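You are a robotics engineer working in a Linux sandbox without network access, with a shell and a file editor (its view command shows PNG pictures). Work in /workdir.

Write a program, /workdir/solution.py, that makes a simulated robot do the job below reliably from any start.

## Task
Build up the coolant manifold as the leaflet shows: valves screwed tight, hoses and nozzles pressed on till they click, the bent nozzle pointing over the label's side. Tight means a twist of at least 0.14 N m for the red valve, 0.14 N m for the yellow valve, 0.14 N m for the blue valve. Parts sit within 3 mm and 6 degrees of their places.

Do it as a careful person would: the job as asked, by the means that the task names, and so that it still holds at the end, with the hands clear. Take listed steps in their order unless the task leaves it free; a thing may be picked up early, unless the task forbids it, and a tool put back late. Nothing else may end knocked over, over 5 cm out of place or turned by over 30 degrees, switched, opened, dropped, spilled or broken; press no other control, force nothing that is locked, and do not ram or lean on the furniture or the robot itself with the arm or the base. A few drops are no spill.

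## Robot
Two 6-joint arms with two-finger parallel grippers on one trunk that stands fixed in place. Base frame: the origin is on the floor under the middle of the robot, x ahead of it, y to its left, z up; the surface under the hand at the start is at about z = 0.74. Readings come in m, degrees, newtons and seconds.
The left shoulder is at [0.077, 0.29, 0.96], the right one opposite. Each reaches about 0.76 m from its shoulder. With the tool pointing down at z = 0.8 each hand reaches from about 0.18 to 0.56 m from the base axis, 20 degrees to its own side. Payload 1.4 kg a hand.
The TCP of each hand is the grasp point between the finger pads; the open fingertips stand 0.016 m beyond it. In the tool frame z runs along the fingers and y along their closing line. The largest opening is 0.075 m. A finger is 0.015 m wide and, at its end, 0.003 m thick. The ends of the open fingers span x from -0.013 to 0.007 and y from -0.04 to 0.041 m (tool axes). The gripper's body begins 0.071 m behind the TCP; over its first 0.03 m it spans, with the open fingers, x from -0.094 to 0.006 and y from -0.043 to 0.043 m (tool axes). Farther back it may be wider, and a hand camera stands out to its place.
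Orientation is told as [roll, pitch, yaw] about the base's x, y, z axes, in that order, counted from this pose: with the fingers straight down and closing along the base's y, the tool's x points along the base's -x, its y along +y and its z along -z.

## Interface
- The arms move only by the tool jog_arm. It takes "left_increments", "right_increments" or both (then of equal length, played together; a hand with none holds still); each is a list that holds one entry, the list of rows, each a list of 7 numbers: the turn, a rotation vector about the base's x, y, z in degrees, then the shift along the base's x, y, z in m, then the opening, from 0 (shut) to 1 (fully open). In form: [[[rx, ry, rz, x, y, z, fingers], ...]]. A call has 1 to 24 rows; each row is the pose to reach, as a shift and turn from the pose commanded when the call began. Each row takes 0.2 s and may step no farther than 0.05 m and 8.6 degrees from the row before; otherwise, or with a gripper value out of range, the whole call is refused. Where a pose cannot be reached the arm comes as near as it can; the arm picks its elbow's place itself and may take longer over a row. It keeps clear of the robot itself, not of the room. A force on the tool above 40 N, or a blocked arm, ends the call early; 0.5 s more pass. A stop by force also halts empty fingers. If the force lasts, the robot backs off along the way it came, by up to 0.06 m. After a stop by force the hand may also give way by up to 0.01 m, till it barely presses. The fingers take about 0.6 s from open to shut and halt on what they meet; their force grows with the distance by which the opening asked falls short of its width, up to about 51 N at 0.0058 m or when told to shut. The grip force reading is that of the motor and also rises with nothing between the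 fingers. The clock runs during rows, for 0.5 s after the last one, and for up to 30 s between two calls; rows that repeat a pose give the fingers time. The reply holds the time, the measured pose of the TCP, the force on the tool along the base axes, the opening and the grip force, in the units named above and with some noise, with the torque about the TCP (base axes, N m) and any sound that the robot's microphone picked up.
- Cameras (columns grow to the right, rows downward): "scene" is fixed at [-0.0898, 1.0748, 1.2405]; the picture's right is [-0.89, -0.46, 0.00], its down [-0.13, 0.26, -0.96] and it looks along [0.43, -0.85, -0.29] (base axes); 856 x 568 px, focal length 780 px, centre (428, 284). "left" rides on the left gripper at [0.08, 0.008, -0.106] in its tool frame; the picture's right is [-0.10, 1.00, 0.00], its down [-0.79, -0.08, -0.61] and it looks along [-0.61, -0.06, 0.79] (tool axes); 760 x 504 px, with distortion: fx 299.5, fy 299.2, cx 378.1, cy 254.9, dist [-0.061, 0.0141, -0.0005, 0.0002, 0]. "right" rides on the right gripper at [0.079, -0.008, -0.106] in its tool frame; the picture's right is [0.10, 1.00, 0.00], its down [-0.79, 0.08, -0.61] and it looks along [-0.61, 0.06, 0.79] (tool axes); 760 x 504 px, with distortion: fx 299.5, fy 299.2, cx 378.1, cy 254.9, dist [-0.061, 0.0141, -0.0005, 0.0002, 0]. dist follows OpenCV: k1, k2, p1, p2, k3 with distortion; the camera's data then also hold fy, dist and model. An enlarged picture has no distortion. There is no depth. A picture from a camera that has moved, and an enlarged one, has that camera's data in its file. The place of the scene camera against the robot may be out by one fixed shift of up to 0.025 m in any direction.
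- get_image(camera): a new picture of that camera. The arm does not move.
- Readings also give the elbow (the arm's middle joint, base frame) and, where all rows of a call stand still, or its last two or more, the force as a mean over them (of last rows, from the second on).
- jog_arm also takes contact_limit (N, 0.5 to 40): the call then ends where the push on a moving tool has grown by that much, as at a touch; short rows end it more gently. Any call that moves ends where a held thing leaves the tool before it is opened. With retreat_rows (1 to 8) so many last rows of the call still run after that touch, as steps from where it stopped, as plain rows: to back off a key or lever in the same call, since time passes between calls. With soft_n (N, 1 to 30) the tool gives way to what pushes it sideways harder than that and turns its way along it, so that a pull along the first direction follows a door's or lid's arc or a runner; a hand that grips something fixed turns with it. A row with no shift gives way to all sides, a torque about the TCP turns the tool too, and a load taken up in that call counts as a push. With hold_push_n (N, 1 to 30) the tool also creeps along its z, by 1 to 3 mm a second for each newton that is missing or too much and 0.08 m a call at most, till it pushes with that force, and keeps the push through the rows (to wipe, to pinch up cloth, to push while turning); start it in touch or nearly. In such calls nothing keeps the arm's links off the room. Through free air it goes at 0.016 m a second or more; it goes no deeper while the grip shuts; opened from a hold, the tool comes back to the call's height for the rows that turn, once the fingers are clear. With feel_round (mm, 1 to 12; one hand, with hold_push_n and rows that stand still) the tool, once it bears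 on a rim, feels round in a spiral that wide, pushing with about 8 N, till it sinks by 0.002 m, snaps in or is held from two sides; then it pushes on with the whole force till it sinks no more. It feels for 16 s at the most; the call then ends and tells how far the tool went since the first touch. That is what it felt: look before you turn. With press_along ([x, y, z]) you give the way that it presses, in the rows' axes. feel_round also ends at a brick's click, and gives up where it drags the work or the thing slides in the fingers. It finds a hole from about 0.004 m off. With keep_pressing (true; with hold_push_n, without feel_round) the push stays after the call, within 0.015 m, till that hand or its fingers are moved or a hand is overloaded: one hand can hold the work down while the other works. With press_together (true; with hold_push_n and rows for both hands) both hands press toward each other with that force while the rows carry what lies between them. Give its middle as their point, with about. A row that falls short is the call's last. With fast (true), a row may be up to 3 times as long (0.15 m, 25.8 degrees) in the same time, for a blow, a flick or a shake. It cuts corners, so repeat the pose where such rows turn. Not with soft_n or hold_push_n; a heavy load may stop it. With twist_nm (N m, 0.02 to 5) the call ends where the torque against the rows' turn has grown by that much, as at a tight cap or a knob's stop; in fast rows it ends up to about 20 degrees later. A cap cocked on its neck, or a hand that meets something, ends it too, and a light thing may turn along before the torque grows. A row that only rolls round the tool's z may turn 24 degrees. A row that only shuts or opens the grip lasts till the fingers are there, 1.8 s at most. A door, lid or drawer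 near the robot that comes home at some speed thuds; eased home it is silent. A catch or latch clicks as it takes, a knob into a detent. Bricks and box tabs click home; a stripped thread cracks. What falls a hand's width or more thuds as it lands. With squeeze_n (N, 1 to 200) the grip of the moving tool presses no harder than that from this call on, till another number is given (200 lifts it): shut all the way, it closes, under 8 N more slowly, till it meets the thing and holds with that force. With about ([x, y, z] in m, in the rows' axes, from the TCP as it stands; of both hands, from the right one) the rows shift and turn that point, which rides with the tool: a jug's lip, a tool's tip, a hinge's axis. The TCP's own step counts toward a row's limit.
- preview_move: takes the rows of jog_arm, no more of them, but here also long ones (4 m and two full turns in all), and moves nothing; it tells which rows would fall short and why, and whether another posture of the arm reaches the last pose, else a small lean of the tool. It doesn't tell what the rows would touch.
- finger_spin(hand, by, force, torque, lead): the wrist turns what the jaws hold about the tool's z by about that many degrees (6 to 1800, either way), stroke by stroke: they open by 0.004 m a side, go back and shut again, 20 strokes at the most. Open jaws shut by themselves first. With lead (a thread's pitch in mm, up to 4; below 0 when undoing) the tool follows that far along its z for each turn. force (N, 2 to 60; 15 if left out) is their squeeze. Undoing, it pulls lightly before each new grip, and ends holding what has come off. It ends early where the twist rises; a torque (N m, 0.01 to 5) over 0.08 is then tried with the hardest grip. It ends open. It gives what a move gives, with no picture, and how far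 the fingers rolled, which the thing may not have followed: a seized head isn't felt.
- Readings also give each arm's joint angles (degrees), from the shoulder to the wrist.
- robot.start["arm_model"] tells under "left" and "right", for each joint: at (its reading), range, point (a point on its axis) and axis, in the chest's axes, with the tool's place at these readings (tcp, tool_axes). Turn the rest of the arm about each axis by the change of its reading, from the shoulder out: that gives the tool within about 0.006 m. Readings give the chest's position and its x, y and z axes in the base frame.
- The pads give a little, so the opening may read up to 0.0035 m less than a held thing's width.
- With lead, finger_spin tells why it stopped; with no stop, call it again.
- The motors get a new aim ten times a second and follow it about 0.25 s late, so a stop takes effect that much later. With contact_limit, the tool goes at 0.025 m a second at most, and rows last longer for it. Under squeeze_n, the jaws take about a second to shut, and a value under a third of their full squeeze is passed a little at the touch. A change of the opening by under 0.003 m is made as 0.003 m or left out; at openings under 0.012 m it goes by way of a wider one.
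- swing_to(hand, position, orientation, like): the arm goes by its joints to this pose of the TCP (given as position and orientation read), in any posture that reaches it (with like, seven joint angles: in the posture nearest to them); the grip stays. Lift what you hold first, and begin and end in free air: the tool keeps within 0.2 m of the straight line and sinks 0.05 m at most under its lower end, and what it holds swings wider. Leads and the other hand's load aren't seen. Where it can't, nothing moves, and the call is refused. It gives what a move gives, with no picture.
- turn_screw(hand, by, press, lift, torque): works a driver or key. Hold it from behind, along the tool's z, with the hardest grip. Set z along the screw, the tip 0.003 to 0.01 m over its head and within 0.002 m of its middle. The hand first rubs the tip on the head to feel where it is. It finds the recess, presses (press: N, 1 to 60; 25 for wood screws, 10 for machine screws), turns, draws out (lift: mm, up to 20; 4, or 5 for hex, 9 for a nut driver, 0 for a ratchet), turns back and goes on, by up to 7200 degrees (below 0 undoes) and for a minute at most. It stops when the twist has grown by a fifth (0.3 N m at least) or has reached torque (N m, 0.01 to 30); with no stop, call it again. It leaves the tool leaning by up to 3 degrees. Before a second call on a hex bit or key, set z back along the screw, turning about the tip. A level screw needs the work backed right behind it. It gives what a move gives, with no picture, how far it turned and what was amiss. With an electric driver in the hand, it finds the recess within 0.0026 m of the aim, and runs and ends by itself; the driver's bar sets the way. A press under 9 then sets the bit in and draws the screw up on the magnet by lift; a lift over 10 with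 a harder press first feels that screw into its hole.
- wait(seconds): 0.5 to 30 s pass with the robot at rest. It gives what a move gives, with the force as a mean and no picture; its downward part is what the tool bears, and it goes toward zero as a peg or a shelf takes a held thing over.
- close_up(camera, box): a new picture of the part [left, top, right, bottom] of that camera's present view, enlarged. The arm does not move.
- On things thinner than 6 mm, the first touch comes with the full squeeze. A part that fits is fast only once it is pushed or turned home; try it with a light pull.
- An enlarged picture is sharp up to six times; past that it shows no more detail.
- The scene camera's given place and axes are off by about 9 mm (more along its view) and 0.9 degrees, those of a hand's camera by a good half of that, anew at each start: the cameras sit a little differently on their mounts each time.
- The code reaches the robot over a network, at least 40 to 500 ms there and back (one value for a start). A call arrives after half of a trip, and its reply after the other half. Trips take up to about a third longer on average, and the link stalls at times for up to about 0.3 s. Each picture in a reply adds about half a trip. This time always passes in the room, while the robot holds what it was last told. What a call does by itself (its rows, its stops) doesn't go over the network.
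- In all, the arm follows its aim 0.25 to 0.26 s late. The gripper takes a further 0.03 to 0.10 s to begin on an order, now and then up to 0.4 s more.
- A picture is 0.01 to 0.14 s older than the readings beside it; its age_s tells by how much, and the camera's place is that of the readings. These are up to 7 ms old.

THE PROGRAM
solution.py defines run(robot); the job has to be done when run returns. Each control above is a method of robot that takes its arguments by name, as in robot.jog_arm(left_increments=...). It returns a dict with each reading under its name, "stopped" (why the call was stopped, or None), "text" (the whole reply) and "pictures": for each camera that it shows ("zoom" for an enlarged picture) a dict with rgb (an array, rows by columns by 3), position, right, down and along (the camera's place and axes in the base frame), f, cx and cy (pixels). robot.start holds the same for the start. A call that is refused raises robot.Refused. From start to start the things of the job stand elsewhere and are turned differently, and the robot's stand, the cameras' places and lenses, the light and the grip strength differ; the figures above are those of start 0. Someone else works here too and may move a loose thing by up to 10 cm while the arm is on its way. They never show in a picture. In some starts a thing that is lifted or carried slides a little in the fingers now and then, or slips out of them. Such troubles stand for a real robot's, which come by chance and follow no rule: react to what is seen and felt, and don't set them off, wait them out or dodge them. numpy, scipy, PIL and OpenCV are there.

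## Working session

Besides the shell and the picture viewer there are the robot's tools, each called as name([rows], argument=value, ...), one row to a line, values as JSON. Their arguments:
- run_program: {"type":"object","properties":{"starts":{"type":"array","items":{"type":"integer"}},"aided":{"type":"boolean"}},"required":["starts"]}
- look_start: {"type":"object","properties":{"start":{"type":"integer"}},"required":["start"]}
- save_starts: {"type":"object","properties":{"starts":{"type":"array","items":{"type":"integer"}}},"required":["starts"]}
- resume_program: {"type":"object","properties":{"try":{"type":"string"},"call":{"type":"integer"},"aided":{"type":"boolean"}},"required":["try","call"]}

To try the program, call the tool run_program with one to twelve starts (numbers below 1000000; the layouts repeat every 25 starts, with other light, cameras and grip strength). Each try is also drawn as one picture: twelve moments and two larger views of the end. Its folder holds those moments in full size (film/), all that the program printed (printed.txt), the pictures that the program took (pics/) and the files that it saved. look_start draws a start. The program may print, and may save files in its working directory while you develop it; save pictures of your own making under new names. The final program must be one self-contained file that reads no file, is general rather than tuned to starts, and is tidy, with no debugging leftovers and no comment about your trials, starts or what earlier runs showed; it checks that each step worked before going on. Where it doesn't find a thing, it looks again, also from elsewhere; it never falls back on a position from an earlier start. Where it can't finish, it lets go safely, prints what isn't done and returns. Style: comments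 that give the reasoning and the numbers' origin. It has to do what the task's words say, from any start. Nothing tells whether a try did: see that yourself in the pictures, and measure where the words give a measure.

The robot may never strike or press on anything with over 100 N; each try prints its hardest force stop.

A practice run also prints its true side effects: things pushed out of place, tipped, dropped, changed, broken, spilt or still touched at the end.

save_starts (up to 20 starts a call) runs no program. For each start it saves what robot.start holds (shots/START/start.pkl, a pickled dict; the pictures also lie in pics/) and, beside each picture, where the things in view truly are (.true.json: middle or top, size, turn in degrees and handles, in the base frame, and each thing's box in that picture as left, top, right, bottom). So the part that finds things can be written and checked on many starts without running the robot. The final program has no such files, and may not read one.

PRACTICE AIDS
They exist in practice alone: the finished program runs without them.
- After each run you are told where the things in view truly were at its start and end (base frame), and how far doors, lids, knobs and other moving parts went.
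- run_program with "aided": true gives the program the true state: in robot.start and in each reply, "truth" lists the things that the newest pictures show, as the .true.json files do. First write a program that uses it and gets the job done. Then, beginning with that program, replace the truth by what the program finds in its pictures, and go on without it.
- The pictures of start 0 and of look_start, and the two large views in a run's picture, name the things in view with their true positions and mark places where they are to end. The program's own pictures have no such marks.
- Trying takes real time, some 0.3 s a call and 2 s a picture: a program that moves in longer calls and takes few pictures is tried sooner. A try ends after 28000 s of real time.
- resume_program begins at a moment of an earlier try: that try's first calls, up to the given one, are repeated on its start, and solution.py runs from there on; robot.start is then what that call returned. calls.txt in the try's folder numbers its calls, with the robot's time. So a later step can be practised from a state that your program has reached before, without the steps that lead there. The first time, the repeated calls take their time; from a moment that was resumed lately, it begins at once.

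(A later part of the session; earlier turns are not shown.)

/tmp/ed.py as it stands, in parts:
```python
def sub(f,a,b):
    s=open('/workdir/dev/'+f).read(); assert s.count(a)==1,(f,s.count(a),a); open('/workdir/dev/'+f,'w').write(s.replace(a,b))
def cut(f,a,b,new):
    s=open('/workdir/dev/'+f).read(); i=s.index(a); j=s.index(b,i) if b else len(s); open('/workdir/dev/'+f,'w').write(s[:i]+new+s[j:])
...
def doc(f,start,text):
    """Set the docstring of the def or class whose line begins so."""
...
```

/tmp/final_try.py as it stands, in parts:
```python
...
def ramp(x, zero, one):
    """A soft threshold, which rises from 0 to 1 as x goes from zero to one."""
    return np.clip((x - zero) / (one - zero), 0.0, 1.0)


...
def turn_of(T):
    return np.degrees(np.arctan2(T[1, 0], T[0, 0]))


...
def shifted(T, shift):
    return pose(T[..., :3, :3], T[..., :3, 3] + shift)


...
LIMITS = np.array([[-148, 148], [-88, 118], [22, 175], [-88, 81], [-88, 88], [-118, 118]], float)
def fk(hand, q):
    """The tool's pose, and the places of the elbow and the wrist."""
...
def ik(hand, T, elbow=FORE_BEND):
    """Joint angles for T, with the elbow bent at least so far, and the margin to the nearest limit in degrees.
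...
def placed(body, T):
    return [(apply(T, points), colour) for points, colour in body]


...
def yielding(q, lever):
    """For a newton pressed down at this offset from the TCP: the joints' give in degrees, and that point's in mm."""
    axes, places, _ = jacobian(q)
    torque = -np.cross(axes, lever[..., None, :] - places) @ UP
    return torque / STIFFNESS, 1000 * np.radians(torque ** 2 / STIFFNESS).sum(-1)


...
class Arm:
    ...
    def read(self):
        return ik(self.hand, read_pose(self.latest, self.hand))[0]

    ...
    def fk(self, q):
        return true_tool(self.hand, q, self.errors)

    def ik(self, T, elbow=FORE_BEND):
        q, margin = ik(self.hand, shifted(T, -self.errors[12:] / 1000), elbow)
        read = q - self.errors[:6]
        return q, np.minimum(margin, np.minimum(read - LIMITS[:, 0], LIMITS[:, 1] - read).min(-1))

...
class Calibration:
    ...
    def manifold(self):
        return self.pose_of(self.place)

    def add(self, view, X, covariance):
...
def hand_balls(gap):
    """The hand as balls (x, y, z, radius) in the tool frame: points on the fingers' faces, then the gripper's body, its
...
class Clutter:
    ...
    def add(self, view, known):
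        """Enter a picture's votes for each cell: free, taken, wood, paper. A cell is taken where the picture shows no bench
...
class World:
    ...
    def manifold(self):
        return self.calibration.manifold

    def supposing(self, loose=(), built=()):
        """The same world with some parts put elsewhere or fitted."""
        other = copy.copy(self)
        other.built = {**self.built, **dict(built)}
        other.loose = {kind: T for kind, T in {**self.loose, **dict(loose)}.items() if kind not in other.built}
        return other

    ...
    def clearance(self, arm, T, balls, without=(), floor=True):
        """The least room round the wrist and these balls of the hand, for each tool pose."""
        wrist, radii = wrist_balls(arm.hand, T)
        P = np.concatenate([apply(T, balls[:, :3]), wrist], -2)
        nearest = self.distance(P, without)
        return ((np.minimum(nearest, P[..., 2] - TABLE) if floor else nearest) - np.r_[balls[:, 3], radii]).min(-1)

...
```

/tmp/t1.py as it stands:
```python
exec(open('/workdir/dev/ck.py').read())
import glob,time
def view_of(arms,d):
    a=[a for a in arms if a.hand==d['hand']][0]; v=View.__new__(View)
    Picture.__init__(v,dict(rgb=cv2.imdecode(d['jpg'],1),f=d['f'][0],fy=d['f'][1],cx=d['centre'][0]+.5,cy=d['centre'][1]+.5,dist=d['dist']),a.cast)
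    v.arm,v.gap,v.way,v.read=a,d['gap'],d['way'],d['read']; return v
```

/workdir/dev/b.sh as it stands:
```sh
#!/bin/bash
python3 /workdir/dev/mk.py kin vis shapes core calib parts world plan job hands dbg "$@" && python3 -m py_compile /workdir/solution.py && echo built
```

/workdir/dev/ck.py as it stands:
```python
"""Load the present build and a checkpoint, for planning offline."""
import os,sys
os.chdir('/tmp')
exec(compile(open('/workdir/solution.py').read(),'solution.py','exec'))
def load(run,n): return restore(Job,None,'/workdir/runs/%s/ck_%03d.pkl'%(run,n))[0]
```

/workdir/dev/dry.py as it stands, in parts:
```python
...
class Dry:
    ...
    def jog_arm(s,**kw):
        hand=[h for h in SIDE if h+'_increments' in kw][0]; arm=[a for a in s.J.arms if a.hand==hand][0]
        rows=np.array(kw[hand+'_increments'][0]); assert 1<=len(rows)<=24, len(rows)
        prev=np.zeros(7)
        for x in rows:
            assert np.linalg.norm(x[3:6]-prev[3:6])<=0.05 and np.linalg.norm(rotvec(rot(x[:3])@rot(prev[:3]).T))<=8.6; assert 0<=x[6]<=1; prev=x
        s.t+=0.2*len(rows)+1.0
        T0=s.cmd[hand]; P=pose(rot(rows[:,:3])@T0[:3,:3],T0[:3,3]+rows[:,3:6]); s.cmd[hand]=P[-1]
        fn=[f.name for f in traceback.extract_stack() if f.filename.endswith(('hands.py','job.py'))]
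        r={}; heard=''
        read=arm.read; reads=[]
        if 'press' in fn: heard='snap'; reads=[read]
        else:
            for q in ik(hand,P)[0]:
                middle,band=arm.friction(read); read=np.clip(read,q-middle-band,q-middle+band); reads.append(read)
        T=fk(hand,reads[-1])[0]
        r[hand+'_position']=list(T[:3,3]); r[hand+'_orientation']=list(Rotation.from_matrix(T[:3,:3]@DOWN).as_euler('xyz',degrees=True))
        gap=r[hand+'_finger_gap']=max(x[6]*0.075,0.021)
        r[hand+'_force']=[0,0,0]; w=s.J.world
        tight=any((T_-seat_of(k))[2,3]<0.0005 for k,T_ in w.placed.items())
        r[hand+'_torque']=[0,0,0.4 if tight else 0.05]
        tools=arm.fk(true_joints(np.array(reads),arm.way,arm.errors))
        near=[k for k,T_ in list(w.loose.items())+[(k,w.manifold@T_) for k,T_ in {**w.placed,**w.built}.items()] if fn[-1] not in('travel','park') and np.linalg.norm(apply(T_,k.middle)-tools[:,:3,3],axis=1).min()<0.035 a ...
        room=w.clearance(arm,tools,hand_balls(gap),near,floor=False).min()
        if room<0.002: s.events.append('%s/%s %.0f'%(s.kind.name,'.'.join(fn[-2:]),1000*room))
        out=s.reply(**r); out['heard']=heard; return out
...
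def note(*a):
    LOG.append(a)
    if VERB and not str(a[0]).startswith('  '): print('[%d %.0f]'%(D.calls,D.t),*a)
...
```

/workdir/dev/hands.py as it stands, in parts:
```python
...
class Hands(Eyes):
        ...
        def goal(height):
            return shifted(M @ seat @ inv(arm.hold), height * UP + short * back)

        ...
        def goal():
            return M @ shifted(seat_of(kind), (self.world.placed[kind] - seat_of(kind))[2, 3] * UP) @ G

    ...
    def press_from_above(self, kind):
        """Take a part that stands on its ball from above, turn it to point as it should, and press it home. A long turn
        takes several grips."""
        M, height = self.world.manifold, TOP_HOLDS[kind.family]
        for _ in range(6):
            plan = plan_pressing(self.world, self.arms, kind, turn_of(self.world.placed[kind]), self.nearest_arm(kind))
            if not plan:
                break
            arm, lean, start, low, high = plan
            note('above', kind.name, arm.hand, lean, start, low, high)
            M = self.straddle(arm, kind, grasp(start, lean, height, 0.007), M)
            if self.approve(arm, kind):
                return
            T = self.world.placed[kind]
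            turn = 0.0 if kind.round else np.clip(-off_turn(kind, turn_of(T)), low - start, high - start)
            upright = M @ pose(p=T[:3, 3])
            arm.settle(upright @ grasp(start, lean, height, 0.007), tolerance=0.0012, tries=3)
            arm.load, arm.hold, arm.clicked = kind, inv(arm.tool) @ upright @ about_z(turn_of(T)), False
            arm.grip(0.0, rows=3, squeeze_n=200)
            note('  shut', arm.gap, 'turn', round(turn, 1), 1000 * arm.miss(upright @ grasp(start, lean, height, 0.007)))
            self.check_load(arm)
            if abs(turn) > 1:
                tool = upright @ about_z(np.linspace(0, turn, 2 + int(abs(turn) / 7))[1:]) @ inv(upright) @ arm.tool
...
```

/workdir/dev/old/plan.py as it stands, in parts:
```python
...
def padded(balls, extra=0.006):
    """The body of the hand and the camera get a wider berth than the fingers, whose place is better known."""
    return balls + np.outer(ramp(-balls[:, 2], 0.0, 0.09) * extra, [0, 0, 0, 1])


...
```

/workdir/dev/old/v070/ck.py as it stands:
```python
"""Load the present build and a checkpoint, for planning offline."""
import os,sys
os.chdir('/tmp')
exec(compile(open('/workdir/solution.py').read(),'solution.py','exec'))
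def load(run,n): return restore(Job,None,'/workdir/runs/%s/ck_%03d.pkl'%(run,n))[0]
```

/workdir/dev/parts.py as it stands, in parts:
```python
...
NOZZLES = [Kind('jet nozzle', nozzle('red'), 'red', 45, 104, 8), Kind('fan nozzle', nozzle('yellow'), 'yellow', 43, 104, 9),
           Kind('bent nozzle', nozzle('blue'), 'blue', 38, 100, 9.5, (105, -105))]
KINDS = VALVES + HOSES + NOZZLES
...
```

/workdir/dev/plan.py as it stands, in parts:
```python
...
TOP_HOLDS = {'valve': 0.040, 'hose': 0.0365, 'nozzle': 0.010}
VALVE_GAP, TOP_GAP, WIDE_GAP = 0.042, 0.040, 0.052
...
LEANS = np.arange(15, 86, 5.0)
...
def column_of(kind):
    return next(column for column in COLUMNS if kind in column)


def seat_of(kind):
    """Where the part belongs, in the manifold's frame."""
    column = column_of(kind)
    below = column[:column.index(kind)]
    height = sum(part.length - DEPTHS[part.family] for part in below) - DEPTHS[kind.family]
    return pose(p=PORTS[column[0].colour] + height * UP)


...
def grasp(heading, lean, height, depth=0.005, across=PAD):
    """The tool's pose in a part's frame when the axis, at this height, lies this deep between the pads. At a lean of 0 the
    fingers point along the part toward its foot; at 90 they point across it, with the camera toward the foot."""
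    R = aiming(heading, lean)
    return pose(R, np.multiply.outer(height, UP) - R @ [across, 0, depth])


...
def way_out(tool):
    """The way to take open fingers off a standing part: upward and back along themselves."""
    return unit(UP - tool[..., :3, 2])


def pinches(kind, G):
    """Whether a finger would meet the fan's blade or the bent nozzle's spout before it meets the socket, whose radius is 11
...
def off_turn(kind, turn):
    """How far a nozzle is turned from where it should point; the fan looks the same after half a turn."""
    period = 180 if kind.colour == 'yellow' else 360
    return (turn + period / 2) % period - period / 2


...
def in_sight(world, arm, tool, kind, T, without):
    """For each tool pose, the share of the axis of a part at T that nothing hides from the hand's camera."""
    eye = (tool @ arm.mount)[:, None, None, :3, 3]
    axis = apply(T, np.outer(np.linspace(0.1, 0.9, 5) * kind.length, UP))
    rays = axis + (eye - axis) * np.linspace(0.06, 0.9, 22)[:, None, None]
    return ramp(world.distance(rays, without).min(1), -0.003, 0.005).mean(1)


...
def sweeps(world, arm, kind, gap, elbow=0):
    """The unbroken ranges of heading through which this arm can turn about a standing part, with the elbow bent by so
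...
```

```bash
cd /workdir/dev; grep -n "def plan_pressing" -B32 -A32 plan.py; grep -n "def off_turn" -A8 *.py | head -20; cd ../runs/078_start1202; grep -n "TROUBLE" -B28 -A22 out.txt | cut -c1-170
```

```text
356-    T, cost = T[clear][:48:4], cost[clear][:48:4]
357-    for k, candidate in enumerate(T):
358-        then = plan_direct(world.supposing(loose={kind: settled(kind, candidate)}), arms, kind)
359-        cost[k] += then.cost if then else 100
360-    return T[cost.argmin()] if len(T) else None
361-
362-
363-def sweeps(world, arm, kind, gap, elbow=0):
364-    """The unbroken ranges of heading through which this arm can turn about a standing part, with the elbow bent by so
365-    many degrees or more: (lean, headings, joints)."""
366-    leans, headings = np.arange(5, 61, 5.0), np.arange(-180, 181, 5.0)
367-    lean, heading = grid(leans, headings)
368-    tool = world.manifold @ seat_of(kind) @ grasp(heading, lean, TOP_HOLDS[kind.family])
369-    q, margin = arm.ik(tool)
370-    ok = (margin > 7) & (np.abs(q[:, 4]) < 60) & (q[:, 2] > elbow)
371-    ok[ok] = world.clearance(arm, tool[ok], padded(hand_balls(gap)), column_of(kind)) > 0.004
372-    for lean, row, joints in zip(leans, ok.reshape(len(leans), -1), q.reshape(len(leans), -1, 6)):
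373-        for first, end in np.flatnonzero(np.diff(np.r_[0, row, 0])).reshape(-1, 2):
374-            yield lean, headings[first:end], joints[first:end]
375-
376-
377-def plan_screwing(world, arms, kind, present):
378-    """The arm, lean and end headings of the longest stroke, or None; the arm that is there already gets 25 degrees' credit.
379-    Strokes with a nearly straight elbow are the last resort, as the hand then strays from its readings."""
380-    for elbow in (50, 0):
381-        plans = [(headings[-1] - headings[0] - 0.8 * lean + 25 * (arm is present), arm, lean, headings[-1], headings[0])
382-                 for arm in arms for lean, headings, _ in sweeps(world, arm, kind, VALVE_GAP, elbow) if len(headings) > 6]
383-        if plans:
384-            return max(plans, key=lambda plan: plan[0])[1:]
385-    return None
386-
387-
388:def plan_pressing(world, arms, kind, turn, present):
389-    """A grasp from above on a part that stands at this turn, from which it can be turned right (or nearer to that) and
390-    pressed hard: the arm, lean, heading, and the least and the greatest heading that it may be turned to."""
391-    plans, needed = [], 0.0 if kind.round else -off_turn(kind, turn)
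392-    for arm in arms:
393-        for lean, headings, q in sweeps(world, arm, kind, TOP_GAP):
394-            # At both ends of the turn, the hand needs a way in or out, and a view of the part.
395-            tool, column = arm.fk(q), column_of(kind)
396-            half_out, out = (shifted(tool, far * way_out(tool)) for far in (0.025, 0.055))
397-            room = np.minimum(world.clearance(arm, half_out, padded(hand_balls(TOP_GAP)), column),
398-                              world.clearance(arm, out, padded(hand_balls(WIDE_GAP)), column))
399-            way = 20 * ramp(room, 0.01, -0.005) ** 2 + 20 * ramp(arm.ik(out)[1], 5, -5)
400-            way += 15 * ramp(in_sight(world, arm, tool, kind, world.manifold @ seat_of(kind), column), 0.6, 0.2)
401-            # It presses best where it is stiff, and the commands for 26 N have to lie within the joints' limits.
402-            per_newton, give = yielding(q, np.zeros((len(q), 3)))
403-            wound = q + 26 * per_newton
404-            spare = np.minimum(wound - LIMITS[:, 0], LIMITS[:, 1] - wound).min(1)
405-            pressing = 2 * give + 10 * ramp(spare, 4, -8) + np.abs(q[:, 4:]) @ [0.05, 0.01]
406-            ends = np.clip(headings + needed, headings[0], headings[-1])
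407-            short = np.abs(ends - headings - needed)
408-            cost = way + np.interp(ends, headings, way + pressing) + 0.3 * short + 15 * (short > 0.5)
409-            cost += 6 * (arm is not present) + 0.02 * np.abs(q - arm.q).max(1)
410-            cost += 4 * ramp(np.minimum(ends - headings[0], headings[-1] - ends), 15, 0)
411-            for error in (-8, 8):
412-                cost[pinches(kind, grasp(headings - turn + error, lean, TOP_HOLDS[kind.family], 0.007))] = np.inf
413-            plans.append((cost.min(), arm, lean, headings[cost.argmin()], headings[0], headings[-1]))
414-    best = min(plans, key=lambda plan: plan[0], default=[np.inf])
415-    return best[1:] if np.isfinite(best[0]) else None
plan.py:225:def off_turn(kind, turn):
plan.py-226-    """How far a nozzle is turned from where it should point; the fan looks the same after half a turn."""
plan.py-227-    period = 180 if kind.colour == 'yellow' else 360
plan.py-228-    return (turn + period / 2) % period - period / 2
plan.py-229-
plan.py-230-
plan.py-231-def lean_costs(world, arm, kind, height):
plan.py-232-    """The cost of fitting a part that is held at this height, for each of LEANS; 45 degrees both shows and presses well."""
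plan.py-233-    return fitting(world, arm, kind, grasp(0, LEANS, height))[0] + 0.15 * np.abs(LEANS - 45)
303-[497 931s]   seat 0.91 [ 0.9  2.6 -2.3 -1.3 -0.6 -0.5]
304-[499 933s]   at 14 [-1.62 -0.7  11.59] [-1.   0.   0.5] 
305-[500 935s]   at 9 [ 1.54  2.37 11.35] [-2.  -1.4  1. ] 
306-[501 936s]   at 5 [ 2.49  1.52 11.11] [-4.6 -2.   1.3] 
307-[502 937s]   nudged 2 [ 1.43  1.42 10.88] [0.4 0.7 2.9] 
308-[503 939s]   nudged 4 [ 0.41  1.33 10.1 ] [ 0.4 -0.6  2.8] 
309-[504 939s]   seat 0.94 [ 1.1  0.  -3.9  0.3 -0.7 -0.2]
310-[504 939s]   in? [ 0.09  2.   10.26]
311-[508 944s]   at 16 [-1.33 -0.43 15.95] [-0.4  0.2 -1.8] 
312-[509 944s] held fan nozzle 0.49 [-0.3 -0.   0.  -0.  -0.  -0. ] gap 0.0211
313-[509 944s]   seat 0.91 [-2.  -0.4  1.5 -0.4  0.1  0.1]
314-[511 946s]   at 14 [-1.43 -0.62 14.38] [ 0.2  0.4 -1.4] 
315-[512 948s]   at 9 [ 0.05 -0.81 11.47] [-1.  -1.1  1.2] 
316-[513 949s]   at 5 [0.06 0.55 8.54] [-1.8 -2.4  1.9] 
317-[514 950s]   nudged 2 [-1.19 -0.39  7.99] [2.4 1.4 1.7] 
318-[515 950s]   seat 0.94 [ 0.6 -0.2 -2.5  0.3 -0.2  0.2]
319-[515 950s]   in? [-1.45 -0.19  7.77]
320-[516 953s]   pressed 14 [ 1.31 -1.71 -4.25] [1.2 1.4 3.2]  0.0208
321-[517 956s]   pressed 18 [ 1.17 -2.38 -4.09] [5.8 4.1 0.3]  0.0208
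322-[518 958s] STOP stopped in row 9 (right hand): the arm was blocked; the commanded pose is now the measured one [ 38.  38. 120. -58.  10.   5.]
323-[518 958s]   pressed 22 [ -2.2   -0.59 -10.96] [11.2  6.5 -4.7] click 0.0208
324-[521 961s] above fan nozzle right 60.0 100.0 65.0 100.0
325-[524 968s]   seat 0.83 [-0.6  0.7 -0.2  0.  -0.  -0.1]
326-[524 968s] gauge [0.94 0.78 1.  ] [ 0.  -0.6  0.3] [-0.1 -0.   0.2] tilt 1.0 turn 14.2
327-[528 973s]   seat 0.85 [ 0.2  0.3 -0.1  0.  -0.   0. ]
328-[528 973s] gauge [0.83 0.52 0.98] [ 0.  -0.6 -0.1] [-0.1 -0.   0.1] tilt 1.0 turn 14.5
329-[532 979s]   shut 0.0211 turn -14.5 [-0.9   0.38 -3.98]
330-[536 982s]   seat 0.89 [-0.5  0.4  0.6 -0.  -0.  -0. ]
331:[536 982s] TROUBLE the fan nozzle cannot be seen from here
332-[536 982s] above fan nozzle right 35.0 70.0 -15.0 85.0
333-[538 985s]   seat 0.92 [-1.3 -0.4  1.   0.   0.1 -0.2]
334-[538 985s] gauge [0.76 0.42 1.  ] [ 0.  -0.3  0.1] [ 0.1 -0.   0. ] tilt 0.2 turn 0.3
335-[539 987s] next bent nozzle None 15
336-[539 987s] aside bent nozzle 1.0 0.9
337-[543 999s] sight bent nozzle True [0.83 0.98 0.99] [-2.5  0.3  0.5] tilt 100 z 749.8
338-[543 999s] pick bent nozzle left cost 0.6 gap 0.036 slant 0 lean 55 skew 0 q [-32.  37. 119.  -4. -37. -49.]
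339-[546 1003s]   down [ 0.3  0.2 -0.5]  [-1.8  1.3  0.1]
340-[547 1005s]   down [ 3.9 -2.3  4.1]  [-0.5  0.8 -0.3]
341-[549 1007s]   down [-0.4  1.1 -0.8]  [-1.   2.5  1.1]
342-[550 1009s]   shut 0.0211 0.022 [-0.2  0.9 -0.8] [-0.8  0.5  0.7]
343-[551 1011s] lay bent nozzle [360.   200.   751.76] heading 90 q [ -4.  28. 135.   6.  44.  85.]
344-[553 1019s] travel missed [-0.26  0.03 -0.01  0.05  0.54  2.52] [-1.  -0.6  1.1]
345-[558 1025s]   laid [ 1.8 -0.6  1. ] [-1.3 -0.2  0.5]
346-[561 1028s] next bent nozzle 8.1 27
347-[564 1036s] sight bent nozzle True [0.84 0.97 1.  ] [ 0.  -1.5  3.3] tilt 100 z 752.8
348-[564 1036s] pick bent nozzle left cost 8.5 gap 0.036 slant 6 lean 85 skew 0 q [ -6.  35. 120.  30.  16. -97.]
349-[565 1038s]   down [ 0.2 -0.4 -0.2]  [-0.5  0.2  0.4]
350-[566 1040s]   down [-1.8 -0.4 -0.8]  [0.7 0.3 1.2]
351-[568 1042s]   down [-0.4  0.2 -1.8]  [ 0.2 -0.4  0.4]
352-[569 1043s]   shut 0.0208 0.022 [ 0.   0.3 -1.9] [0.2 0.8 0.4]
353-[571 1045s] held bent nozzle 1.0 [-1.   2.7  0.5  2.7  1.  -0.2] gap 0.0208
```

```bash
cd /workdir/dev; grep -n "def pinches" -A16 plan.py; grep -n "def fitting" -A42 plan.py; cat > /tmp/t13.py <<'EOF'
exec(open('/tmp/t1.py').read())
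J=load('078_start1216',539) if os.path.exists('/workdir/runs/078_start1216/ck_539.pkl') else None
print(sorted(os.listdir('/workdir/runs/078_start1216'))[:3], [f for f in sorted(os.listdir('/workdir/runs/078_start1216')) if f.startswith('ck_5')])
J=J or load('078_start1216',541)
world,kind=J.world,NOZZLES[1]; turn=turn_of(world.placed[kind]); print(turn)
needed=-off_turn(kind,turn)
for arm in J.arms:
    for lean, headings, q in sweeps(world, arm, kind, TOP_GAP):
        tool, column = arm.fk(q), column_of(kind)
        half_out, out = (shifted(tool, far * way_out(tool)) for far in (0.025, 0.055))
        room = np.minimum(world.clearance(arm, half_out, padded(hand_balls(TOP_GAP)), column), world.clearance(arm, out, padded(hand_balls(WIDE_GAP)), column))
        way = 20 * ramp(room, 0.01, -0.005) ** 2 + 20 * ramp(arm.ik(out)[1], 5, -5)
        way += 15 * ramp(in_sight(world, arm, tool, kind, world.manifold @ seat_of(kind), column), 0.6, 0.2)
        per_newton, give = yielding(q, np.zeros((len(q), 3)))
        wound = q + 26 * per_newton
        spare = np.minimum(wound - LIMITS[:, 0], LIMITS[:, 1] - wound).min(1)
        pressing = 2 * give + 10 * ramp(spare, 4, -8) + np.abs(q[:, 4:]) @ [0.05, 0.01]
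        p=np.zeros(len(q),bool)
        for error in (-8, 8): p|=pinches(kind, grasp(headings - turn + error, lean, TOP_HOLDS[kind.family], 0.007))
        print(arm.hand,lean,headings[0],headings[-1],'pinch',''.join('x' if a else '.' for a in p),'\n    way',way.round().astype(int),'\n    press',pressing.round().astype(int))
EOF
python3 /tmp/t13.py
```

```text
91:def pinches(kind, G):
92-    """Whether a finger would meet the fan's blade or the bent nozzle's spout before it meets the socket, whose radius is 11
93-    mm. The points (mm) are their outermost ones."""
94-    if kind.round:
95-        return np.zeros(len(G), bool)
96-    points = ([[x, s * y, z] for x in (-3, 3) for s in (-1, 1) for y, z in ((11.5, 32), (13.5, 36), (16, 40), (15.6, 43))]
97-              if kind.colour == 'yellow' else [[-x, y, z] for x in (12, 17, 21.7) for y in (-4, 4) for z in (26, 33)])
98-    P = apply(inv(G), np.array(points) / 1000) * 1000
99-    covered = (P[..., 2] < 17) & (P[..., 0] < 7) & (P[..., 0] > -12 - (16 - P[..., 2]) * 83 / 87)
100-    return (covered & (np.abs(P[..., 1]) > 10.7)).any(1)
101-
102-
103-class Choice:
104-    """One of the grasps, by an arm. The fingers come down from over to tool, opened to gap, and shut to width at this
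105-    height on the part's axis; as they shut, the part swings round to the pose gripped. A drag goes on by pull."""
106-
107-    def __init__(self, cost, arm, gap, grasps, k):
209:def fitting(world, arm, kind, G):
210-    """For parts held by the grasps G: the cost of this arm's best way to put them on their seat, and their turn then."""
211-    seat = world.manifold @ seat_of(kind)
212-    turns = np.arange(0, 360, 10.0)
213-    tool = (seat @ about_z(turns))[None] @ G[:, None]
214-    q, margin = arm.ik(np.stack([tool, shifted(tool, 0.04 * UP)]))
215-    margin = margin.min(0)
216-    cost = np.where(margin > 3, 12 * ramp(margin, 18, 3) ** 2 + np.abs(q[0, ..., 4:]) @ [0.05, 0.02], np.inf)
217-    if not kind.round:
218-        cost += 0.02 * np.abs(off_turn(kind, turns))
219-    ok = np.isfinite(cost)
220-    room = world.clearance(arm, tool[ok], padded(hand_balls(0.036)), column_of(kind))
221-    cost[ok] += np.where(room > 0.002, 15 * ramp(room, 0.015, 0.002) ** 2, np.inf)
222-    return cost.min(1), turns[cost.argmin(1)]
223-
224-
225-def off_turn(kind, turn):
226-    """How far a nozzle is turned from where it should point; the fan looks the same after half a turn."""
227-    period = 180 if kind.colour == 'yellow' else 360
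228-    return (turn + period / 2) % period - period / 2
229-
230-
231-def lean_costs(world, arm, kind, height):
232-    """The cost of fitting a part that is held at this height, for each of LEANS; 45 degrees both shows and presses well."""
233-    return fitting(world, arm, kind, grasp(0, LEANS, height))[0] + 0.15 * np.abs(LEANS - 45)
234-
235-
236-def unlike(tool, aimed):
237-    """The cost of changing from the grasp over which the hand already stands."""
238-    return 0.0 if aimed is None else 0.15 * norm(rotvec(tool[:, :3, :3] @ aimed[:3, :3].T), axis=1)
239-
240-
241-def plan_any(world, arms, kind, aimed=None):
242-    """The safest way to take the part at all: near its middle, and so that the hand can lay it flat."""
243-    grasps = Grasps(kind, world.loose[kind], (-30, -15, 0, 15, 30))
244-    extra = 60 * np.abs(grasps.height - 0.45 * kind.length) + unlike(grasps.T @ grasps.G, aimed)
245-    extra += 0.2 * np.fmax(0, np.abs(np.abs(grasps.lean) - 90) - 50)
246-    # A part that swings into line must not shove what lies beside it.
247-    balls = balls_of(kind, grasps.T)
248-    swung = apply(grasps.T @ grasps.swing @ inv(grasps.T), balls[:, :3])
249-    before, after = (world.distance(P, [kind]) - balls[:, 3] for P in (balls[:, :3], swung))
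250-    extra += 10 * ramp((np.minimum(before, 0) - after).max(1), 0.002, 0.007)
251-    return cheapest(grasps.best(world, arm, extra) for arm in arms)
['calls.txt', 'ck_049.pkl', 'ck_078.pkl'] ['ck_517.pkl', 'ck_541.pkl', 'ck_594.pkl']
40.0589580952769
left 30.0 -25.0 0.0 pinch xxxxxx 
    way [0 0 0 0 0 4] 
    press [12 12 12 12 12 12]
left 35.0 -25.0 10.0 pinch xxxxxxxx 
    way [0 0 0 0 0 0 0 0] 
    press [13 13 13 13 13 13 13 13]
left 40.0 -25.0 20.0 pinch xxxxxxxxxx 
    way [0 0 0 0 0 0 0 0 0 6] 
    press [14 14 14 14 14 14 14 14 14 14]
left 45.0 -25.0 20.0 pinch xxxxxxxxxx 
    way [0 0 0 0 0 0 0 0 0 0] 
    press [15 15 15 15 15 15 15 15 14 14]
left 50.0 -25.0 25.0 pinch xxxxxxxxxxx 
    way [0 0 0 0 0 0 0 0 0 0 0] 
    press [16 16 16 16 16 16 16 15 15 15 15]
left 55.0 -25.0 25.0 pinch xxxxxxxxxxx 
    way [0 0 0 0 0 0 0 0 0 0 0] 
    press [17 17 17 17 17 17 16 16 16 16 16]
left 60.0 -30.0 30.0 pinch .xxxxxxxxxxxx 
    way [0 0 0 0 0 0 0 0 0 0 0 0 3] 
    press [18 19 18 18 18 18 17 17 17 17 16 16 16]
right 20.0 10.0 50.0 pinch xxxxxxxxx 
    way [7 6 5 4 4 4 5 6 7] 
    press [10  9  9  9  9  9  9  9 10]
right 25.0 -20.0 80.0 pinch xxxxxxxxxxxxxxxxxxxxx 
    way [18  4  0  0  0  0  0  0  0  0  0  0  0  0  0  0  0  0  0  4 14] 
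    press [11 11 11 11 10 10 10 10 10 10 10 10 10 10 10 10 10 11 11 11 11]
right 30.0 -25.0 90.0 pinch xxxxxxxxxxxxxxxxxxxxxxxx 
    way [ 3  0  0  0  0  0  0  0  0  0  0  0  0  0  0  0  0  0  0  0  0  0  2 20] 
    press [11 11 11 11 11 11 11 11 11 11 11 11 11 11 11 11 11 11 11 11 11 11 11 11]
right 35.0 -25.0 95.0 pinch xxxxxxxxxxxxxxxxxxxxxxxxx 
    way [ 0  0  0  0  0  0  0  0  0  0  0  0  0  0  0  0  0  0  0  0  0  0  0  0 20] 
    press [12 12 12 12 12 12 12 12 12 12 12 12 12 12 12 12 12 12 12 12 12 12 12 12 12]
right 40.0 -25.0 95.0 pinch xxxxxxxxxxxxxxxxxxxxxxxxx 
    way [0 0 0 0 0 0 0 0 0 0 0 0 0 0 0 0 0 0 0 0 0 0 0 0 2] 
    press [13 13 13 13 13 13 13 13 13 13 13 13 13 13 13 13 13 13 13 13 13 13 13 13 12]
right 45.0 -25.0 100.0 pinch xxxxxxxxxxxxxxxxxxxxxxxxxx 
    way [ 0  0  0  0  0  0  0  0  0  0  0  0  0  0  0  0  0  0  0  0  0  0  4  4  0 20] 
    press [13 14 14 14 14 14 14 14 14 14 14 14 14 14 14 14 14 14 14 14 14 14 13 13 13 13]
right 50.0 -25.0 100.0 pinch xxxxxxxxxxxxxxxxxxxxxxxxxx 
    way [ 0  0  0  0  0  0  0  0  0  0  0  0  0  0  0  0  0  0  0  0  0  0 15 15  0 11] 
    press [14 14 15 15 15 15 15 15 15 15 15 15 15 15 15 15 15 15 15 15 15 14 14 14 14 14]
right 55.0 -25.0 100.0 pinch xxxxxxxxxxxxxxxxxxxxxxxxxx 
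    way [ 0  0  0  0  0  0  0  0  0  0  0  0  0  0  0  0  0  0  0  0  0  1 15 15  2  4] 
    press [15 15 15 15 16 16 16 16 16 16 16 16 16 16 16 16 16 16 16 16 15 15 15 15 14 14]
right 60.0 -30.0 40.0 pinch .xxxxxxxxxxxxxx 
    way [0 0 0 0 0 0 0 0 0 0 0 0 0 0 0] 
    press [15 15 16 16 16 16 17 17 17 17 18 17 17 17 18]
right 60.0 65.0 100.0 pinch xxxxxxxx 
    way [ 0  0  0  7 15 15  8  0] 
    press [16 16 16 16 15 15 15 15]
```

```bash
cd /workdir/dev; grep -n "^def way_out" -A10 *.py | cut -d- -f3-; grep -n "^def grasp" -A14 plan.py shapes.py core.py world.py; grep -n "TOP_HOLDS =\|TOP_GAP,\|^HOLDS\|^LEANS" -B3 -A2 plan.py | head -60; grep -n "sweeps(" *.py
```

```text
plan.py:86:def way_out(tool):
    """The way to take open fingers off a standing part: upward and back along themselves."""
    return unit(UP - tool[..., :3, 2])


def pinches(kind, G):
    """Whether a finger would meet the fan's blade or the bent nozzle's spout before it meets the socket, whose radius is 11
    mm. The points (mm) are their outermost ones."""
    if kind.round:
        return np.zeros(len(G), bool)
    points = ([[x, s * y, z] for x in (-3, 3) for s in (-1, 1) for y, z in ((11.5, 32), (13.5, 36), (16, 40), (15.6, 43))]
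plan.py:54:def grasp(heading, lean, height, depth=0.005, across=PAD):
plan.py-55-    """The tool's pose in a part's frame when the axis, at this height, lies this deep between the pads. At a lean of 0 the
plan.py-56-    fingers point along the part toward its foot; at 90 they point across it, with the camera toward the foot."""
plan.py-57-    R = aiming(heading, lean)
plan.py-58-    return pose(R, np.multiply.outer(height, UP) - R @ [across, 0, depth])
plan.py-59-
plan.py-60-
plan.py-61-def balls_of(kind, H):
plan.py-62-    """A part at H in the tool frame, as balls along its axis."""
plan.py-63-    z = np.linspace(0.009, kind.length - 0.007, 6)
plan.py-64-    radii = 0.014 if kind.family == 'valve' else 0.011, 0.012, 0.008 if kind.round else 0.018
plan.py-65-    return np.c_[apply(H, np.outer(z, UP)), np.interp(z / kind.length, [0, 0.6, 1], radii)]
plan.py-66-
plan.py-67-
plan.py-68-def margin_of(arm, tool):
11-RESTS = {'valve': 0.005, 'hose': 0.001, 'nozzle': 0.007}
12-PITCH = 0.0015
13-# Heights (mm) along a part at which it is a plain cylinder; the first is the best for fitting it.
14:HOLDS = {'valve': (40, 17), 'hose': (20.5, 36.5, 8, 52.5, 68.5), 'nozzle': (8.5, 6.5)}
15-# For work from above: the heights of a valve's body, of a hose's second link and of a nozzle's socket, and gaps that
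16-# leave 9 mm to each side of a standing part, or 15 mm on the way to it.
17:TOP_HOLDS = {'valve': 0.040, 'hose': 0.0365, 'nozzle': 0.010}
18:VALVE_GAP, TOP_GAP, WIDE_GAP = 0.042, 0.040, 0.052
19-# The middle of the pads along the tool's x, and the fingertips' corners, from the spans that the task gives.
20-PAD = -0.003
21-TIP_CORNERS = np.array([[x, side, 0.016] for x in (-0.011, 0.006) for side in (-1, 1)])
22-# The leans at which a part can be held for fitting; beyond 85 degrees the camera would meet the bench.
23:LEANS = np.arange(15, 86, 5.0)
24-COLUMNS = [list(column) for column in zip(VALVES, HOSES, NOZZLES)]
25-
plan.py:363:def sweeps(world, arm, kind, gap, elbow=0):
plan.py:382:                 for arm in arms for lean, headings, _ in sweeps(world, arm, kind, VALVE_GAP, elbow) if len(headings) > 6]
plan.py:393:        for lean, headings, q in sweeps(world, arm, kind, TOP_GAP):
```

```bash
cd /workdir/dev; mkdir -p old/v078; cp *.py old/v078/; cat > /tmp/e2.py <<'EOF'
exec(open('/tmp/ed.py').read())
sub('plan.py','''def sweeps(world, arm, kind, gap, elbow=0):''','''def sweeps(world, arm, kind, gap, elbow=0, most=60):''')
doc('plan.py','def sweeps(','''The unbroken ranges of heading through which this arm can turn about a standing part, with the elbow bent by so many
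degrees or more, at leans up to the most: (lean, headings, joints).''')
sub('plan.py','leans, headings = np.arange(5, 61, 5.0), np.arange(-180, 181, 5.0)','leans, headings = np.arange(5, most + 1, 5.0), np.arange(-180, 181, 5.0)')
cut('plan.py','def plan_pressing(',None,'''def grips_from_above(world, arm, kind):
    """The ranges of sweeps for a hose or nozzle, with the costs of beginning and of ending a grip at each heading. Fingers
    that lean by over 60 degrees pass under any blade or spout, but their camera tells a turn poorly."""
    column = column_of(kind)
    for lean, headings, q in sweeps(world, arm, kind, TOP_GAP, most=60 if kind.round else LEANS[-1]):
        # At both ends of the turn, the hand needs a way in or out, and a view of the part.
        tool = arm.fk(q)
        half_out, out = (shifted(tool, far * way_out(tool)) for far in (0.025, 0.055))
        room = np.minimum(world.clearance(arm, half_out, padded(hand_balls(TOP_GAP)), column),
                          world.clearance(arm, out, padded(hand_balls(WIDE_GAP)), column))
        way = 20 * ramp(room, 0.01, -0.005) ** 2 + 20 * ramp(arm.ik(out)[1], 5, -5) + 25 * (lean > 60)
        way += 15 * ramp(in_sight(world, arm, tool, kind, world.manifold @ seat_of(kind), column), 0.6, 0.2)
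        # It presses best where it is stiff, and the commands for 26 N have to lie within the joints' limits.
        per_newton, give = yielding(q, np.zeros((len(q), 3)))
        wound = q + 26 * per_newton
        spare = np.minimum(wound - LIMITS[:, 0], LIMITS[:, 1] - wound).min(1)
        pressing = 2 * give + 10 * ramp(spare, 4, -8) + np.abs(q[:, 4:]) @ [0.05, 0.01]
        cramped = 4 * ramp(np.minimum(headings - headings[0], headings[-1] - headings), 15, 0)
        yield lean, headings, way + 0.02 * np.abs(q - arm.q).max(1), way + pressing + cramped


def plan_pressing(world, arms, kind, turn, present):
    """The first grip of the cheapest series that brings a standing part from this turn to the right one, or None. Blade
    and spout bar many headings, so the long way round may be the only one; the cost of the rest of the way is found for
    every fifth degree, backward from the goal. Gives the arm, the lean, the first and the last heading, and the range
    within which the last one may be mended."""
    turns, grips = turn + np.arange(0, 360, 5.0), []
    done = np.abs(turns - turn if kind.round else off_turn(kind, turns)) <= 2.5
    for arm in arms:
        for lean, headings, begin, end in grips_from_above(world, arm, kind):
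            # The arrays run over the part's turn, the hand's first heading and its last one.
            steps = np.arange(len(headings)) - np.arange(len(headings))[:, None]
            then = (np.arange(len(turns))[:, None, None] + steps) % len(turns)
            barred = np.any([pinches(kind, grasp((headings - turns[:, None]).ravel() + error, lean,
                                                 TOP_HOLDS[kind.family], 0.007)) for error in (-8, 8)], 0)
            begin = np.where(barred.reshape(len(turns), -1), np.inf, begin + 6 * (arm is not present))
            grips.append((begin[..., None] + end + 0.05 * np.abs(steps), then, (arm, lean, headings)))
    rest = np.where(done, 0, np.inf)
    for _ in range(4):
        rest = np.minimum.reduce([rest] + [15 + (cost + rest[then]).min((1, 2)) for cost, then, _ in grips])
    totals = [cost[0] + rest[then[0]] for cost, then, _ in grips]
    if not any(np.isfinite(total).any() for total in totals):
        return None
    best = np.argmin([total.min() for total in totals])
    (_, then, (arm, lean, headings)), (first, last) = grips[best], divmod(totals[best].argmin(), len(totals[best]))
    free = headings if done[then[0, first, last]] and not kind.round else headings[[last]]
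    return arm, lean, headings[first], headings[last], (free[0], free[-1])
''')
sub('hands.py','''            arm, lean, start, low, high = plan
            note('above', kind.name, arm.hand, lean, start, low, high)''','''            arm, lean, start, end, free = plan
            note('above', kind.name, arm.hand, lean, start, end, free)''')
sub('hands.py','''turn = 0.0 if kind.round else np.clip(-off_turn(kind, turn_of(T)), low - start, high - start)''',
'''turn = np.clip(end - off_turn(kind, turn_of(T) + end - start), *free) - start''')
EOF
tail -5 plan.py; python3 /tmp/e2.py; ./b.sh y2
cat > /tmp/t14.py <<'EOF'
exec(open('/tmp/t1.py').read())
import re
J=load('078_start1216',541); kind=NOZZLES[1]
for turn in (40,35,33,43,0,3,-3,14,90,110,130,-60):
    t=time.process_time(); p=plan_pressing(J.world,J.arms,kind,turn,J.arms[1]); print(turn,p and (p[0].hand,*p[1:]),round(time.process_time()-t,1))
EOF
python3 /tmp/t14.py
```

```text
            for error in (-8, 8):
                cost[pinches(kind, grasp(headings - turn + error, lean, TOP_HOLDS[kind.family], 0.007))] = np.inf
            plans.append((cost.min(), arm, lean, headings[cost.argmin()], headings[0], headings[-1]))
    best = min(plans, key=lambda plan: plan[0], default=[np.inf])
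    return best[1:] if np.isfinite(best[0]) else None
built
40 ('right', np.float64(60.0), np.float64(-30.0), np.float64(25.0), (np.float64(25.0), np.float64(25.0))) 0.5
35 ('left', np.float64(80.0), np.float64(-35.0), np.float64(5.0), (np.float64(5.0), np.float64(5.0))) 0.4
33 ('left', np.float64(80.0), np.float64(-35.0), np.float64(5.0), (np.float64(5.0), np.float64(5.0))) 0.4
43 ('right', np.float64(35.0), np.float64(-25.0), np.float64(30.0), (np.float64(30.0), np.float64(30.0))) 0.4
0 ('right', np.float64(30.0), np.float64(70.0), np.float64(70.0), (np.float64(-25.0), np.float64(90.0))) 0.4
3 ('right', np.float64(30.0), np.float64(75.0), np.float64(70.0), (np.float64(-25.0), np.float64(90.0))) 0.4
-3 ('right', np.float64(30.0), np.float64(65.0), np.float64(70.0), (np.float64(-25.0), np.float64(90.0))) 0.4
14 ('right', np.float64(35.0), np.float64(85.0), np.float64(70.0), (np.float64(-25.0), np.float64(95.0))) 0.4
90 ('right', np.float64(30.0), np.float64(-15.0), np.float64(75.0), (np.float64(-25.0), np.float64(90.0))) 0.4
110 ('right', np.float64(30.0), np.float64(5.0), np.float64(75.0), (np.float64(-25.0), np.float64(90.0))) 0.4
130 ('right', np.float64(30.0), np.float64(25.0), np.float64(75.0), (np.float64(-25.0), np.float64(90.0))) 0.4
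-60 ('right', np.float64(30.0), np.float64(15.0), np.float64(75.0), (np.float64(-25.0), np.float64(90.0))) 0.4
```

```bash
cd /workdir/dev; cat > /tmp/t15.py <<'EOF'
exec(open('/tmp/t1.py').read())
import re
real=grips_from_above; cache={}
def grips_from_above(world,arm,kind):
    key=(id(world),arm.hand,kind.name)
    if key not in cache: cache[key]=list(real(world,arm,kind))
    return cache[key]
seenM=set(); keep=[]
for run in sorted(glob.glob('/workdir/runs/07[578]_start*'))[int(sys.argv[1])::2]:
    run=os.path.basename(run)
    cks=sorted(int(re.findall(r'ck_(\d+)',f)[0]) for f in glob.glob('/workdir/runs/%s/ck_*.pkl'%run))
    J=load(run,cks[-1]); w=J.world; key=tuple(np.round(w.manifold[:2,3]/0.025))
    if key in seenM: continue
    seenM.add(key); keep.append(J)
    for kind in NOZZLES[1:]:
        w2=w.supposing(); w2.loose={}; w2.built={k:seat_of(k) for k in KINDS if KINDS.index(k)<KINDS.index(kind)}; w2.placed={kind:seat_of(kind)}; keep.append(w2)
        out=''
        for turn in np.arange(0,180 if kind is NOZZLES[1] else 360,10 if kind is NOZZLES[1] else 20)+1.0:
            n,high=0,0
            while n<6:
                p=plan_pressing(w2,J.arms,kind,turn,J.arms[0])
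                if not p: n=9; break
                arm,lean,s,e,free=p; high|=lean>60; n+=1
                turn+=np.clip(e-off_turn(kind,turn+e-s),*free)-s
                if abs(off_turn(kind,turn))<2.5: break
            out+=str(n)+('*' if high else ' ')
        print(run,np.round(w.manifold[:2,3],2),kind.name,out,flush=True)
EOF
(timeout 150 python3 /tmp/t15.py 0 > /tmp/o0.txt 2>&1 & timeout 150 python3 /tmp/t15.py 1 > /tmp/o1.txt 2>&1; wait); cat /tmp/o0.txt /tmp/o1.txt; cat resume.txt; cat y2.py
```

```text
075_start902 [0.53 0.02] fan nozzle 1 1 1 1 2 2 1 1 1 1 1 1 1 1 1 1 1 1 
075_start902 [0.53 0.02] bent nozzle 1 1 1 1 1 1 2 2 2 2 2 2 2 2 1 1 1 1 
075_start907 [ 0.47 -0.03] fan nozzle 1 1 1 1 1 1 1 1 1 1 1 1 1 1 1 1 1 1 
075_start907 [ 0.47 -0.03] bent nozzle 1 1 1 1 1 1 2 2 2 2 2 2 2 2 1 1 1 1 
075_start917 [ 0.48 -0.13] fan nozzle 1 1 1 1 1 1 1 1 1 1 1 1 1 1 1 1 1 1 
075_start917 [ 0.48 -0.13] bent nozzle 1 1 1 1 1 1 1 2 2 2 2 2 2 1 1 1 1 1 
077_start1100 [0.45 0.07] fan nozzle 1 1 1 1 1 1 1 1 1 1 1 1 1 1 1 1 1 1 
077_start1100 [0.45 0.07] bent nozzle 1 1 1 1 1 1 1 2 2 2 2 2 2 1 1 1 1 1 
077_start1104 [ 0.52 -0.07] fan nozzle 1 1 1 1 2 2 1 1 1 1 1 1 1 1 1 1 1 1 
077_start1104 [ 0.52 -0.07] bent nozzle 1 1 1 1 1 1 2 2 2 2 2 2 2 2 2 1 1 1 
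078_start1220 [0.47 0.06] fan nozzle 1 1 1 1 1 1 1 1 1 1 1 1 1 1 1 1 1 1 
078_start1220 [0.47 0.06] bent nozzle 1 1 1 1 1 1 2 2 2 2 2 2 2 2 1 1 1 1 
075_start906 [0.47 0.02] fan nozzle 1 1 1 1 1 1 1 1 1 1 1 1 1 1 1 1 1 1 
075_start906 [0.47 0.02] bent nozzle 1 1 1 1 1 1 2 2 2 2 2 2 2 2 1 1 1 1 
075_start911 [ 0.48 -0.13] fan nozzle 1 1 1 1 1 1 1 1 1 1 1 1 1 1 1 1 1 1 
075_start911 [ 0.48 -0.13] bent nozzle 1 1 1 1 1 1 1 1 2 2 2 2 1 1 1 1 1 1 
075_start916 [ 0.52 -0.03] fan nozzle 1 1 1 1 2 2 1 1 1 1 1 1 1 1 1 1 1 1 
075_start916 [ 0.52 -0.03] bent nozzle 1 1 1 1 1 1 2 2 2 2 2 2 2 2 1 1 1 1 
075_start918 [0.46 0.07] fan nozzle 1 1 1 1 1 1 1 1 1 1 1 1 1 1 1 1 1 1 
075_start918 [0.46 0.07] bent nozzle 1 1 1 1 1 1 2 2 2 2 2 2 2 1 1 1 1 1 
077_start1101 [ 0.52 -0.08] fan nozzle 1 1 1 1 2 2 1 1 1 1 1 1 1 1 1 1 1 1 
077_start1101 [ 0.52 -0.08] bent nozzle 1 1 1 1 1 1 2 2 2 2 2 2 2 2 2 1 1 1 
077_start1105 [ 0.48 -0.09] fan nozzle 1 1 1 1 1 1 1 1 1 1 1 1 1 1 1 1 1 1 
077_start1105 [ 0.48 -0.09] bent nozzle 1 1 1 1 1 1 1 1 2 2 2 2 2 1 1 1 1 1 
077_start1110 [ 0.48 -0.04] fan nozzle 1 1 1 1 1 1 1 1 1 1 1 1 1 1 1 1 1 1 
077_start1110 [ 0.48 -0.04] bent nozzle 1 1 1 1 1 1 1 2 2 2 2 2 2 2 1 1 1 1 
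078_start1223 [0.48 0.17] fan nozzle 1 1 1 1 1 1 1 1 1 1 1 1 1 1 1 1 1 1 
078_start1223 [0.48 0.17] bent nozzle 1 1 1 1 1 1 2 2 2 2 2 2 2 1 1 1 1 1 
072_start820 072_start823
def resume(robot):
    t=robot.start['time']; path=None
    for run_ in open('/workdir/dev/resume.txt').read().split():
        for line in open('/workdir/runs/%s/calls.txt'%run_):
            w=line.split()
            if w[0].isdigit() and abs(float(w[1])-t)<0.11 and os.path.exists('/workdir/runs/%s/ck_%03d.pkl'%(run_,int(w[0]))): path='/workdir/runs/%s/ck_%03d.pkl'%(run_,int(w[0]))
    note('resume',t,path)
    J=restore(Job,robot,path)[0]; J.world.__dict__.setdefault('blocked',[]); J.__dict__.setdefault('missed',dict.fromkeys(KINDS,0)); J.__dict__.setdefault('vain',dict.fromkeys(KINDS,0)); J.__dict__.setdefault('sought',dict.fromkeys(KINDS,0)); return J
def truth(arm,name):
    r=arm.robot.get_image(camera=arm.hand)
    t=r.get('truth'); t=t.get('things',t) if isinstance(t,dict) else t
    note('   TRUTH',[(x['centre'],x['yaw'],x.get('tilt')) for x in t if name in x['name']])
def go(robot):
    if robot.start['time']>1: J=resume(robot)
    else: J=Job(robot); J.survey(); checkpoint(J,'%03d'%STATE['n']); import resource; note('rss',resource.getrusage(resource.RUSAGE_SELF).ru_maxrss//1024)
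    try: J.build()
    finally: J.wind_up()
```

```bash
cd /workdir/runs; grep -h "put fan" 0[67]*/out.txt | awk '{print $NF}' | sort | uniq -c | sort -rn | head -20; grep "put fan" 07*/out.txt | grep "\[[345]0\.\]$" | cut -c1-100; echo 078_start1216 > /workdir/dev/resume.txt; grep -n "^ *5[34][0-9] " 078_start1216/calls.txt | sed -n 8,14p
```

```text
     20 [30.]
     17 [20.]
     13 [40.]
      8 [10.]
      4 [350.]
      1 [330.]
      1 [180.]
      1 [0.]
070_start800/out.txt:[610 1265s] put fan nozzle [2.06] [30.]
072_start814/out.txt:[792 1886s] put fan nozzle [1.42] [40.]
075_start902/out.txt:[464 985s] put fan nozzle [1.19] [30.]
075_start906/out.txt:[575 1151s] put fan nozzle [1.06] [30.]
075_start907/out.txt:[578 1112s] put fan nozzle [0.84] [40.]
075_start915/out.txt:[521 980s] put fan nozzle [0.75] [30.]
075_start916/out.txt:[528 1094s] put fan nozzle [0.69] [30.]
075_start917/out.txt:[579 1208s] put fan nozzle [1.41] [30.]
077_start1100/out.txt:[663 1378s] put fan nozzle [1.64] [30.]
077_start1101/out.txt:[523 1016s] put fan nozzle [0.77] [30.]
077_start1108/out.txt:[623 1194s] put fan nozzle [0.84] [40.]
077_start1110/out.txt:[587 1331s] put fan nozzle [0.85] [40.]
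077_start1122/out.txt:[535 1026s] put fan nozzle [1.6] [30.]
078_start1202/out.txt:[489 919s] put fan nozzle [1.04] [30.]
078_start1206/out.txt:[522 1109s] put fan nozzle [1.42] [40.]
078_start1207/out.txt:[499 1020s] put fan nozzle [1.12] [30.]
078_start1215/out.txt:[528 1097s] put fan nozzle [1.26] [40.]
078_start1216/out.txt:[528 998s] put fan nozzle [0.89] [40.]
537:537 1011.2 s close_up
538:538 1014.0 s jog_arm
539:539 1017.1 s jog_arm
540:540 1017.9 s jog_arm
541:541 1019.1 s jog_arm
542:542 1021.0 s jog_arm
543:543 1026.0 s jog_arm
```

resume_program(try="078_start1216", call=541)

```text
start 1216: the program ran to its end; ended at 1206 s after 120 calls; force stops 0; side effects: none; picture: runs/079_start1216/film.png
truly, at the start (base frame, m): red valve middle [0.602, 0.193, 0.753], turned -12.0 degrees; long jointed hose middle [0.585, -0.388, 0.798], turned -63.0 degrees; jet nozzle middle [0.28, -0.21, 0.748], turned -166.0 degrees; yellow valve middle [0.591, 0.286, 0.753], turned -22.0 degrees; short jointed hose middle [0.41, -0.182, 0.751], turned -65.0 degrees; fan nozzle middle [0.59, -0.165, 0.749], turned -53.0 degrees; blue valve middle [0.38, 0.101, 0.753], turned 119.0 degrees; medium jointed hose middle [0.723, -0.359, 0.751], turned 43.0 degrees; bent nozzle middle [0.42, -0.42, 0.749], turned 117.0 degrees; scrap tray middle [0.51, 0.46, 0.754], turned -90.0 degrees; hose board middle [0.558, -0.335, 0.751], turned -63.0 degrees; cone head middle [0.49, 0.62, 0.784], turned -90.0 degrees; valve block middle [0.52, 0.23, 0.748], turned -90.0 degrees; rusty bearing middle [0.59, 0.63, 0.746], turned -90.0 degrees
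truly, at the end (base frame, m): red valve middle [0.53, 0.045, 0.804], turned -112.0 degrees; long jointed hose middle [0.53, 0.045, 0.868], turned -22.0 degrees; jet nozzle middle [0.53, 0.045, 0.924], turned 141.0 degrees; yellow valve middle [0.53, -0.03, 0.804], turned 117.0 degrees; short jointed hose middle [0.53, -0.03, 0.852], turned -148.0 degrees; fan nozzle middle [0.53, -0.03, 0.891], turned -90.0 degrees; blue valve middle [0.53, -0.105, 0.804], turned -166.0 degrees; medium jointed hose middle [0.53, -0.105, 0.86], turned -128.0 degrees; bent nozzle middle [0.525, -0.106, 0.905], turned -89.0 degrees; scrap tray middle [0.51, 0.46, 0.754], turned -90.0 degrees; cone head middle [0.49, 0.62, 0.784], turned -90.0 degrees; hose board middle [0.557, -0.334, 0.751], turned -63.0 degrees; valve block middle [0.52, 0.23, 0.748], turned -90.0 degrees; rusty bearing middle [0.59, 0.63, 0.746], turned -90.0 degrees
Trying again: the bent nozzle is not in the fingers.
All nine parts are fitted and checked.
```

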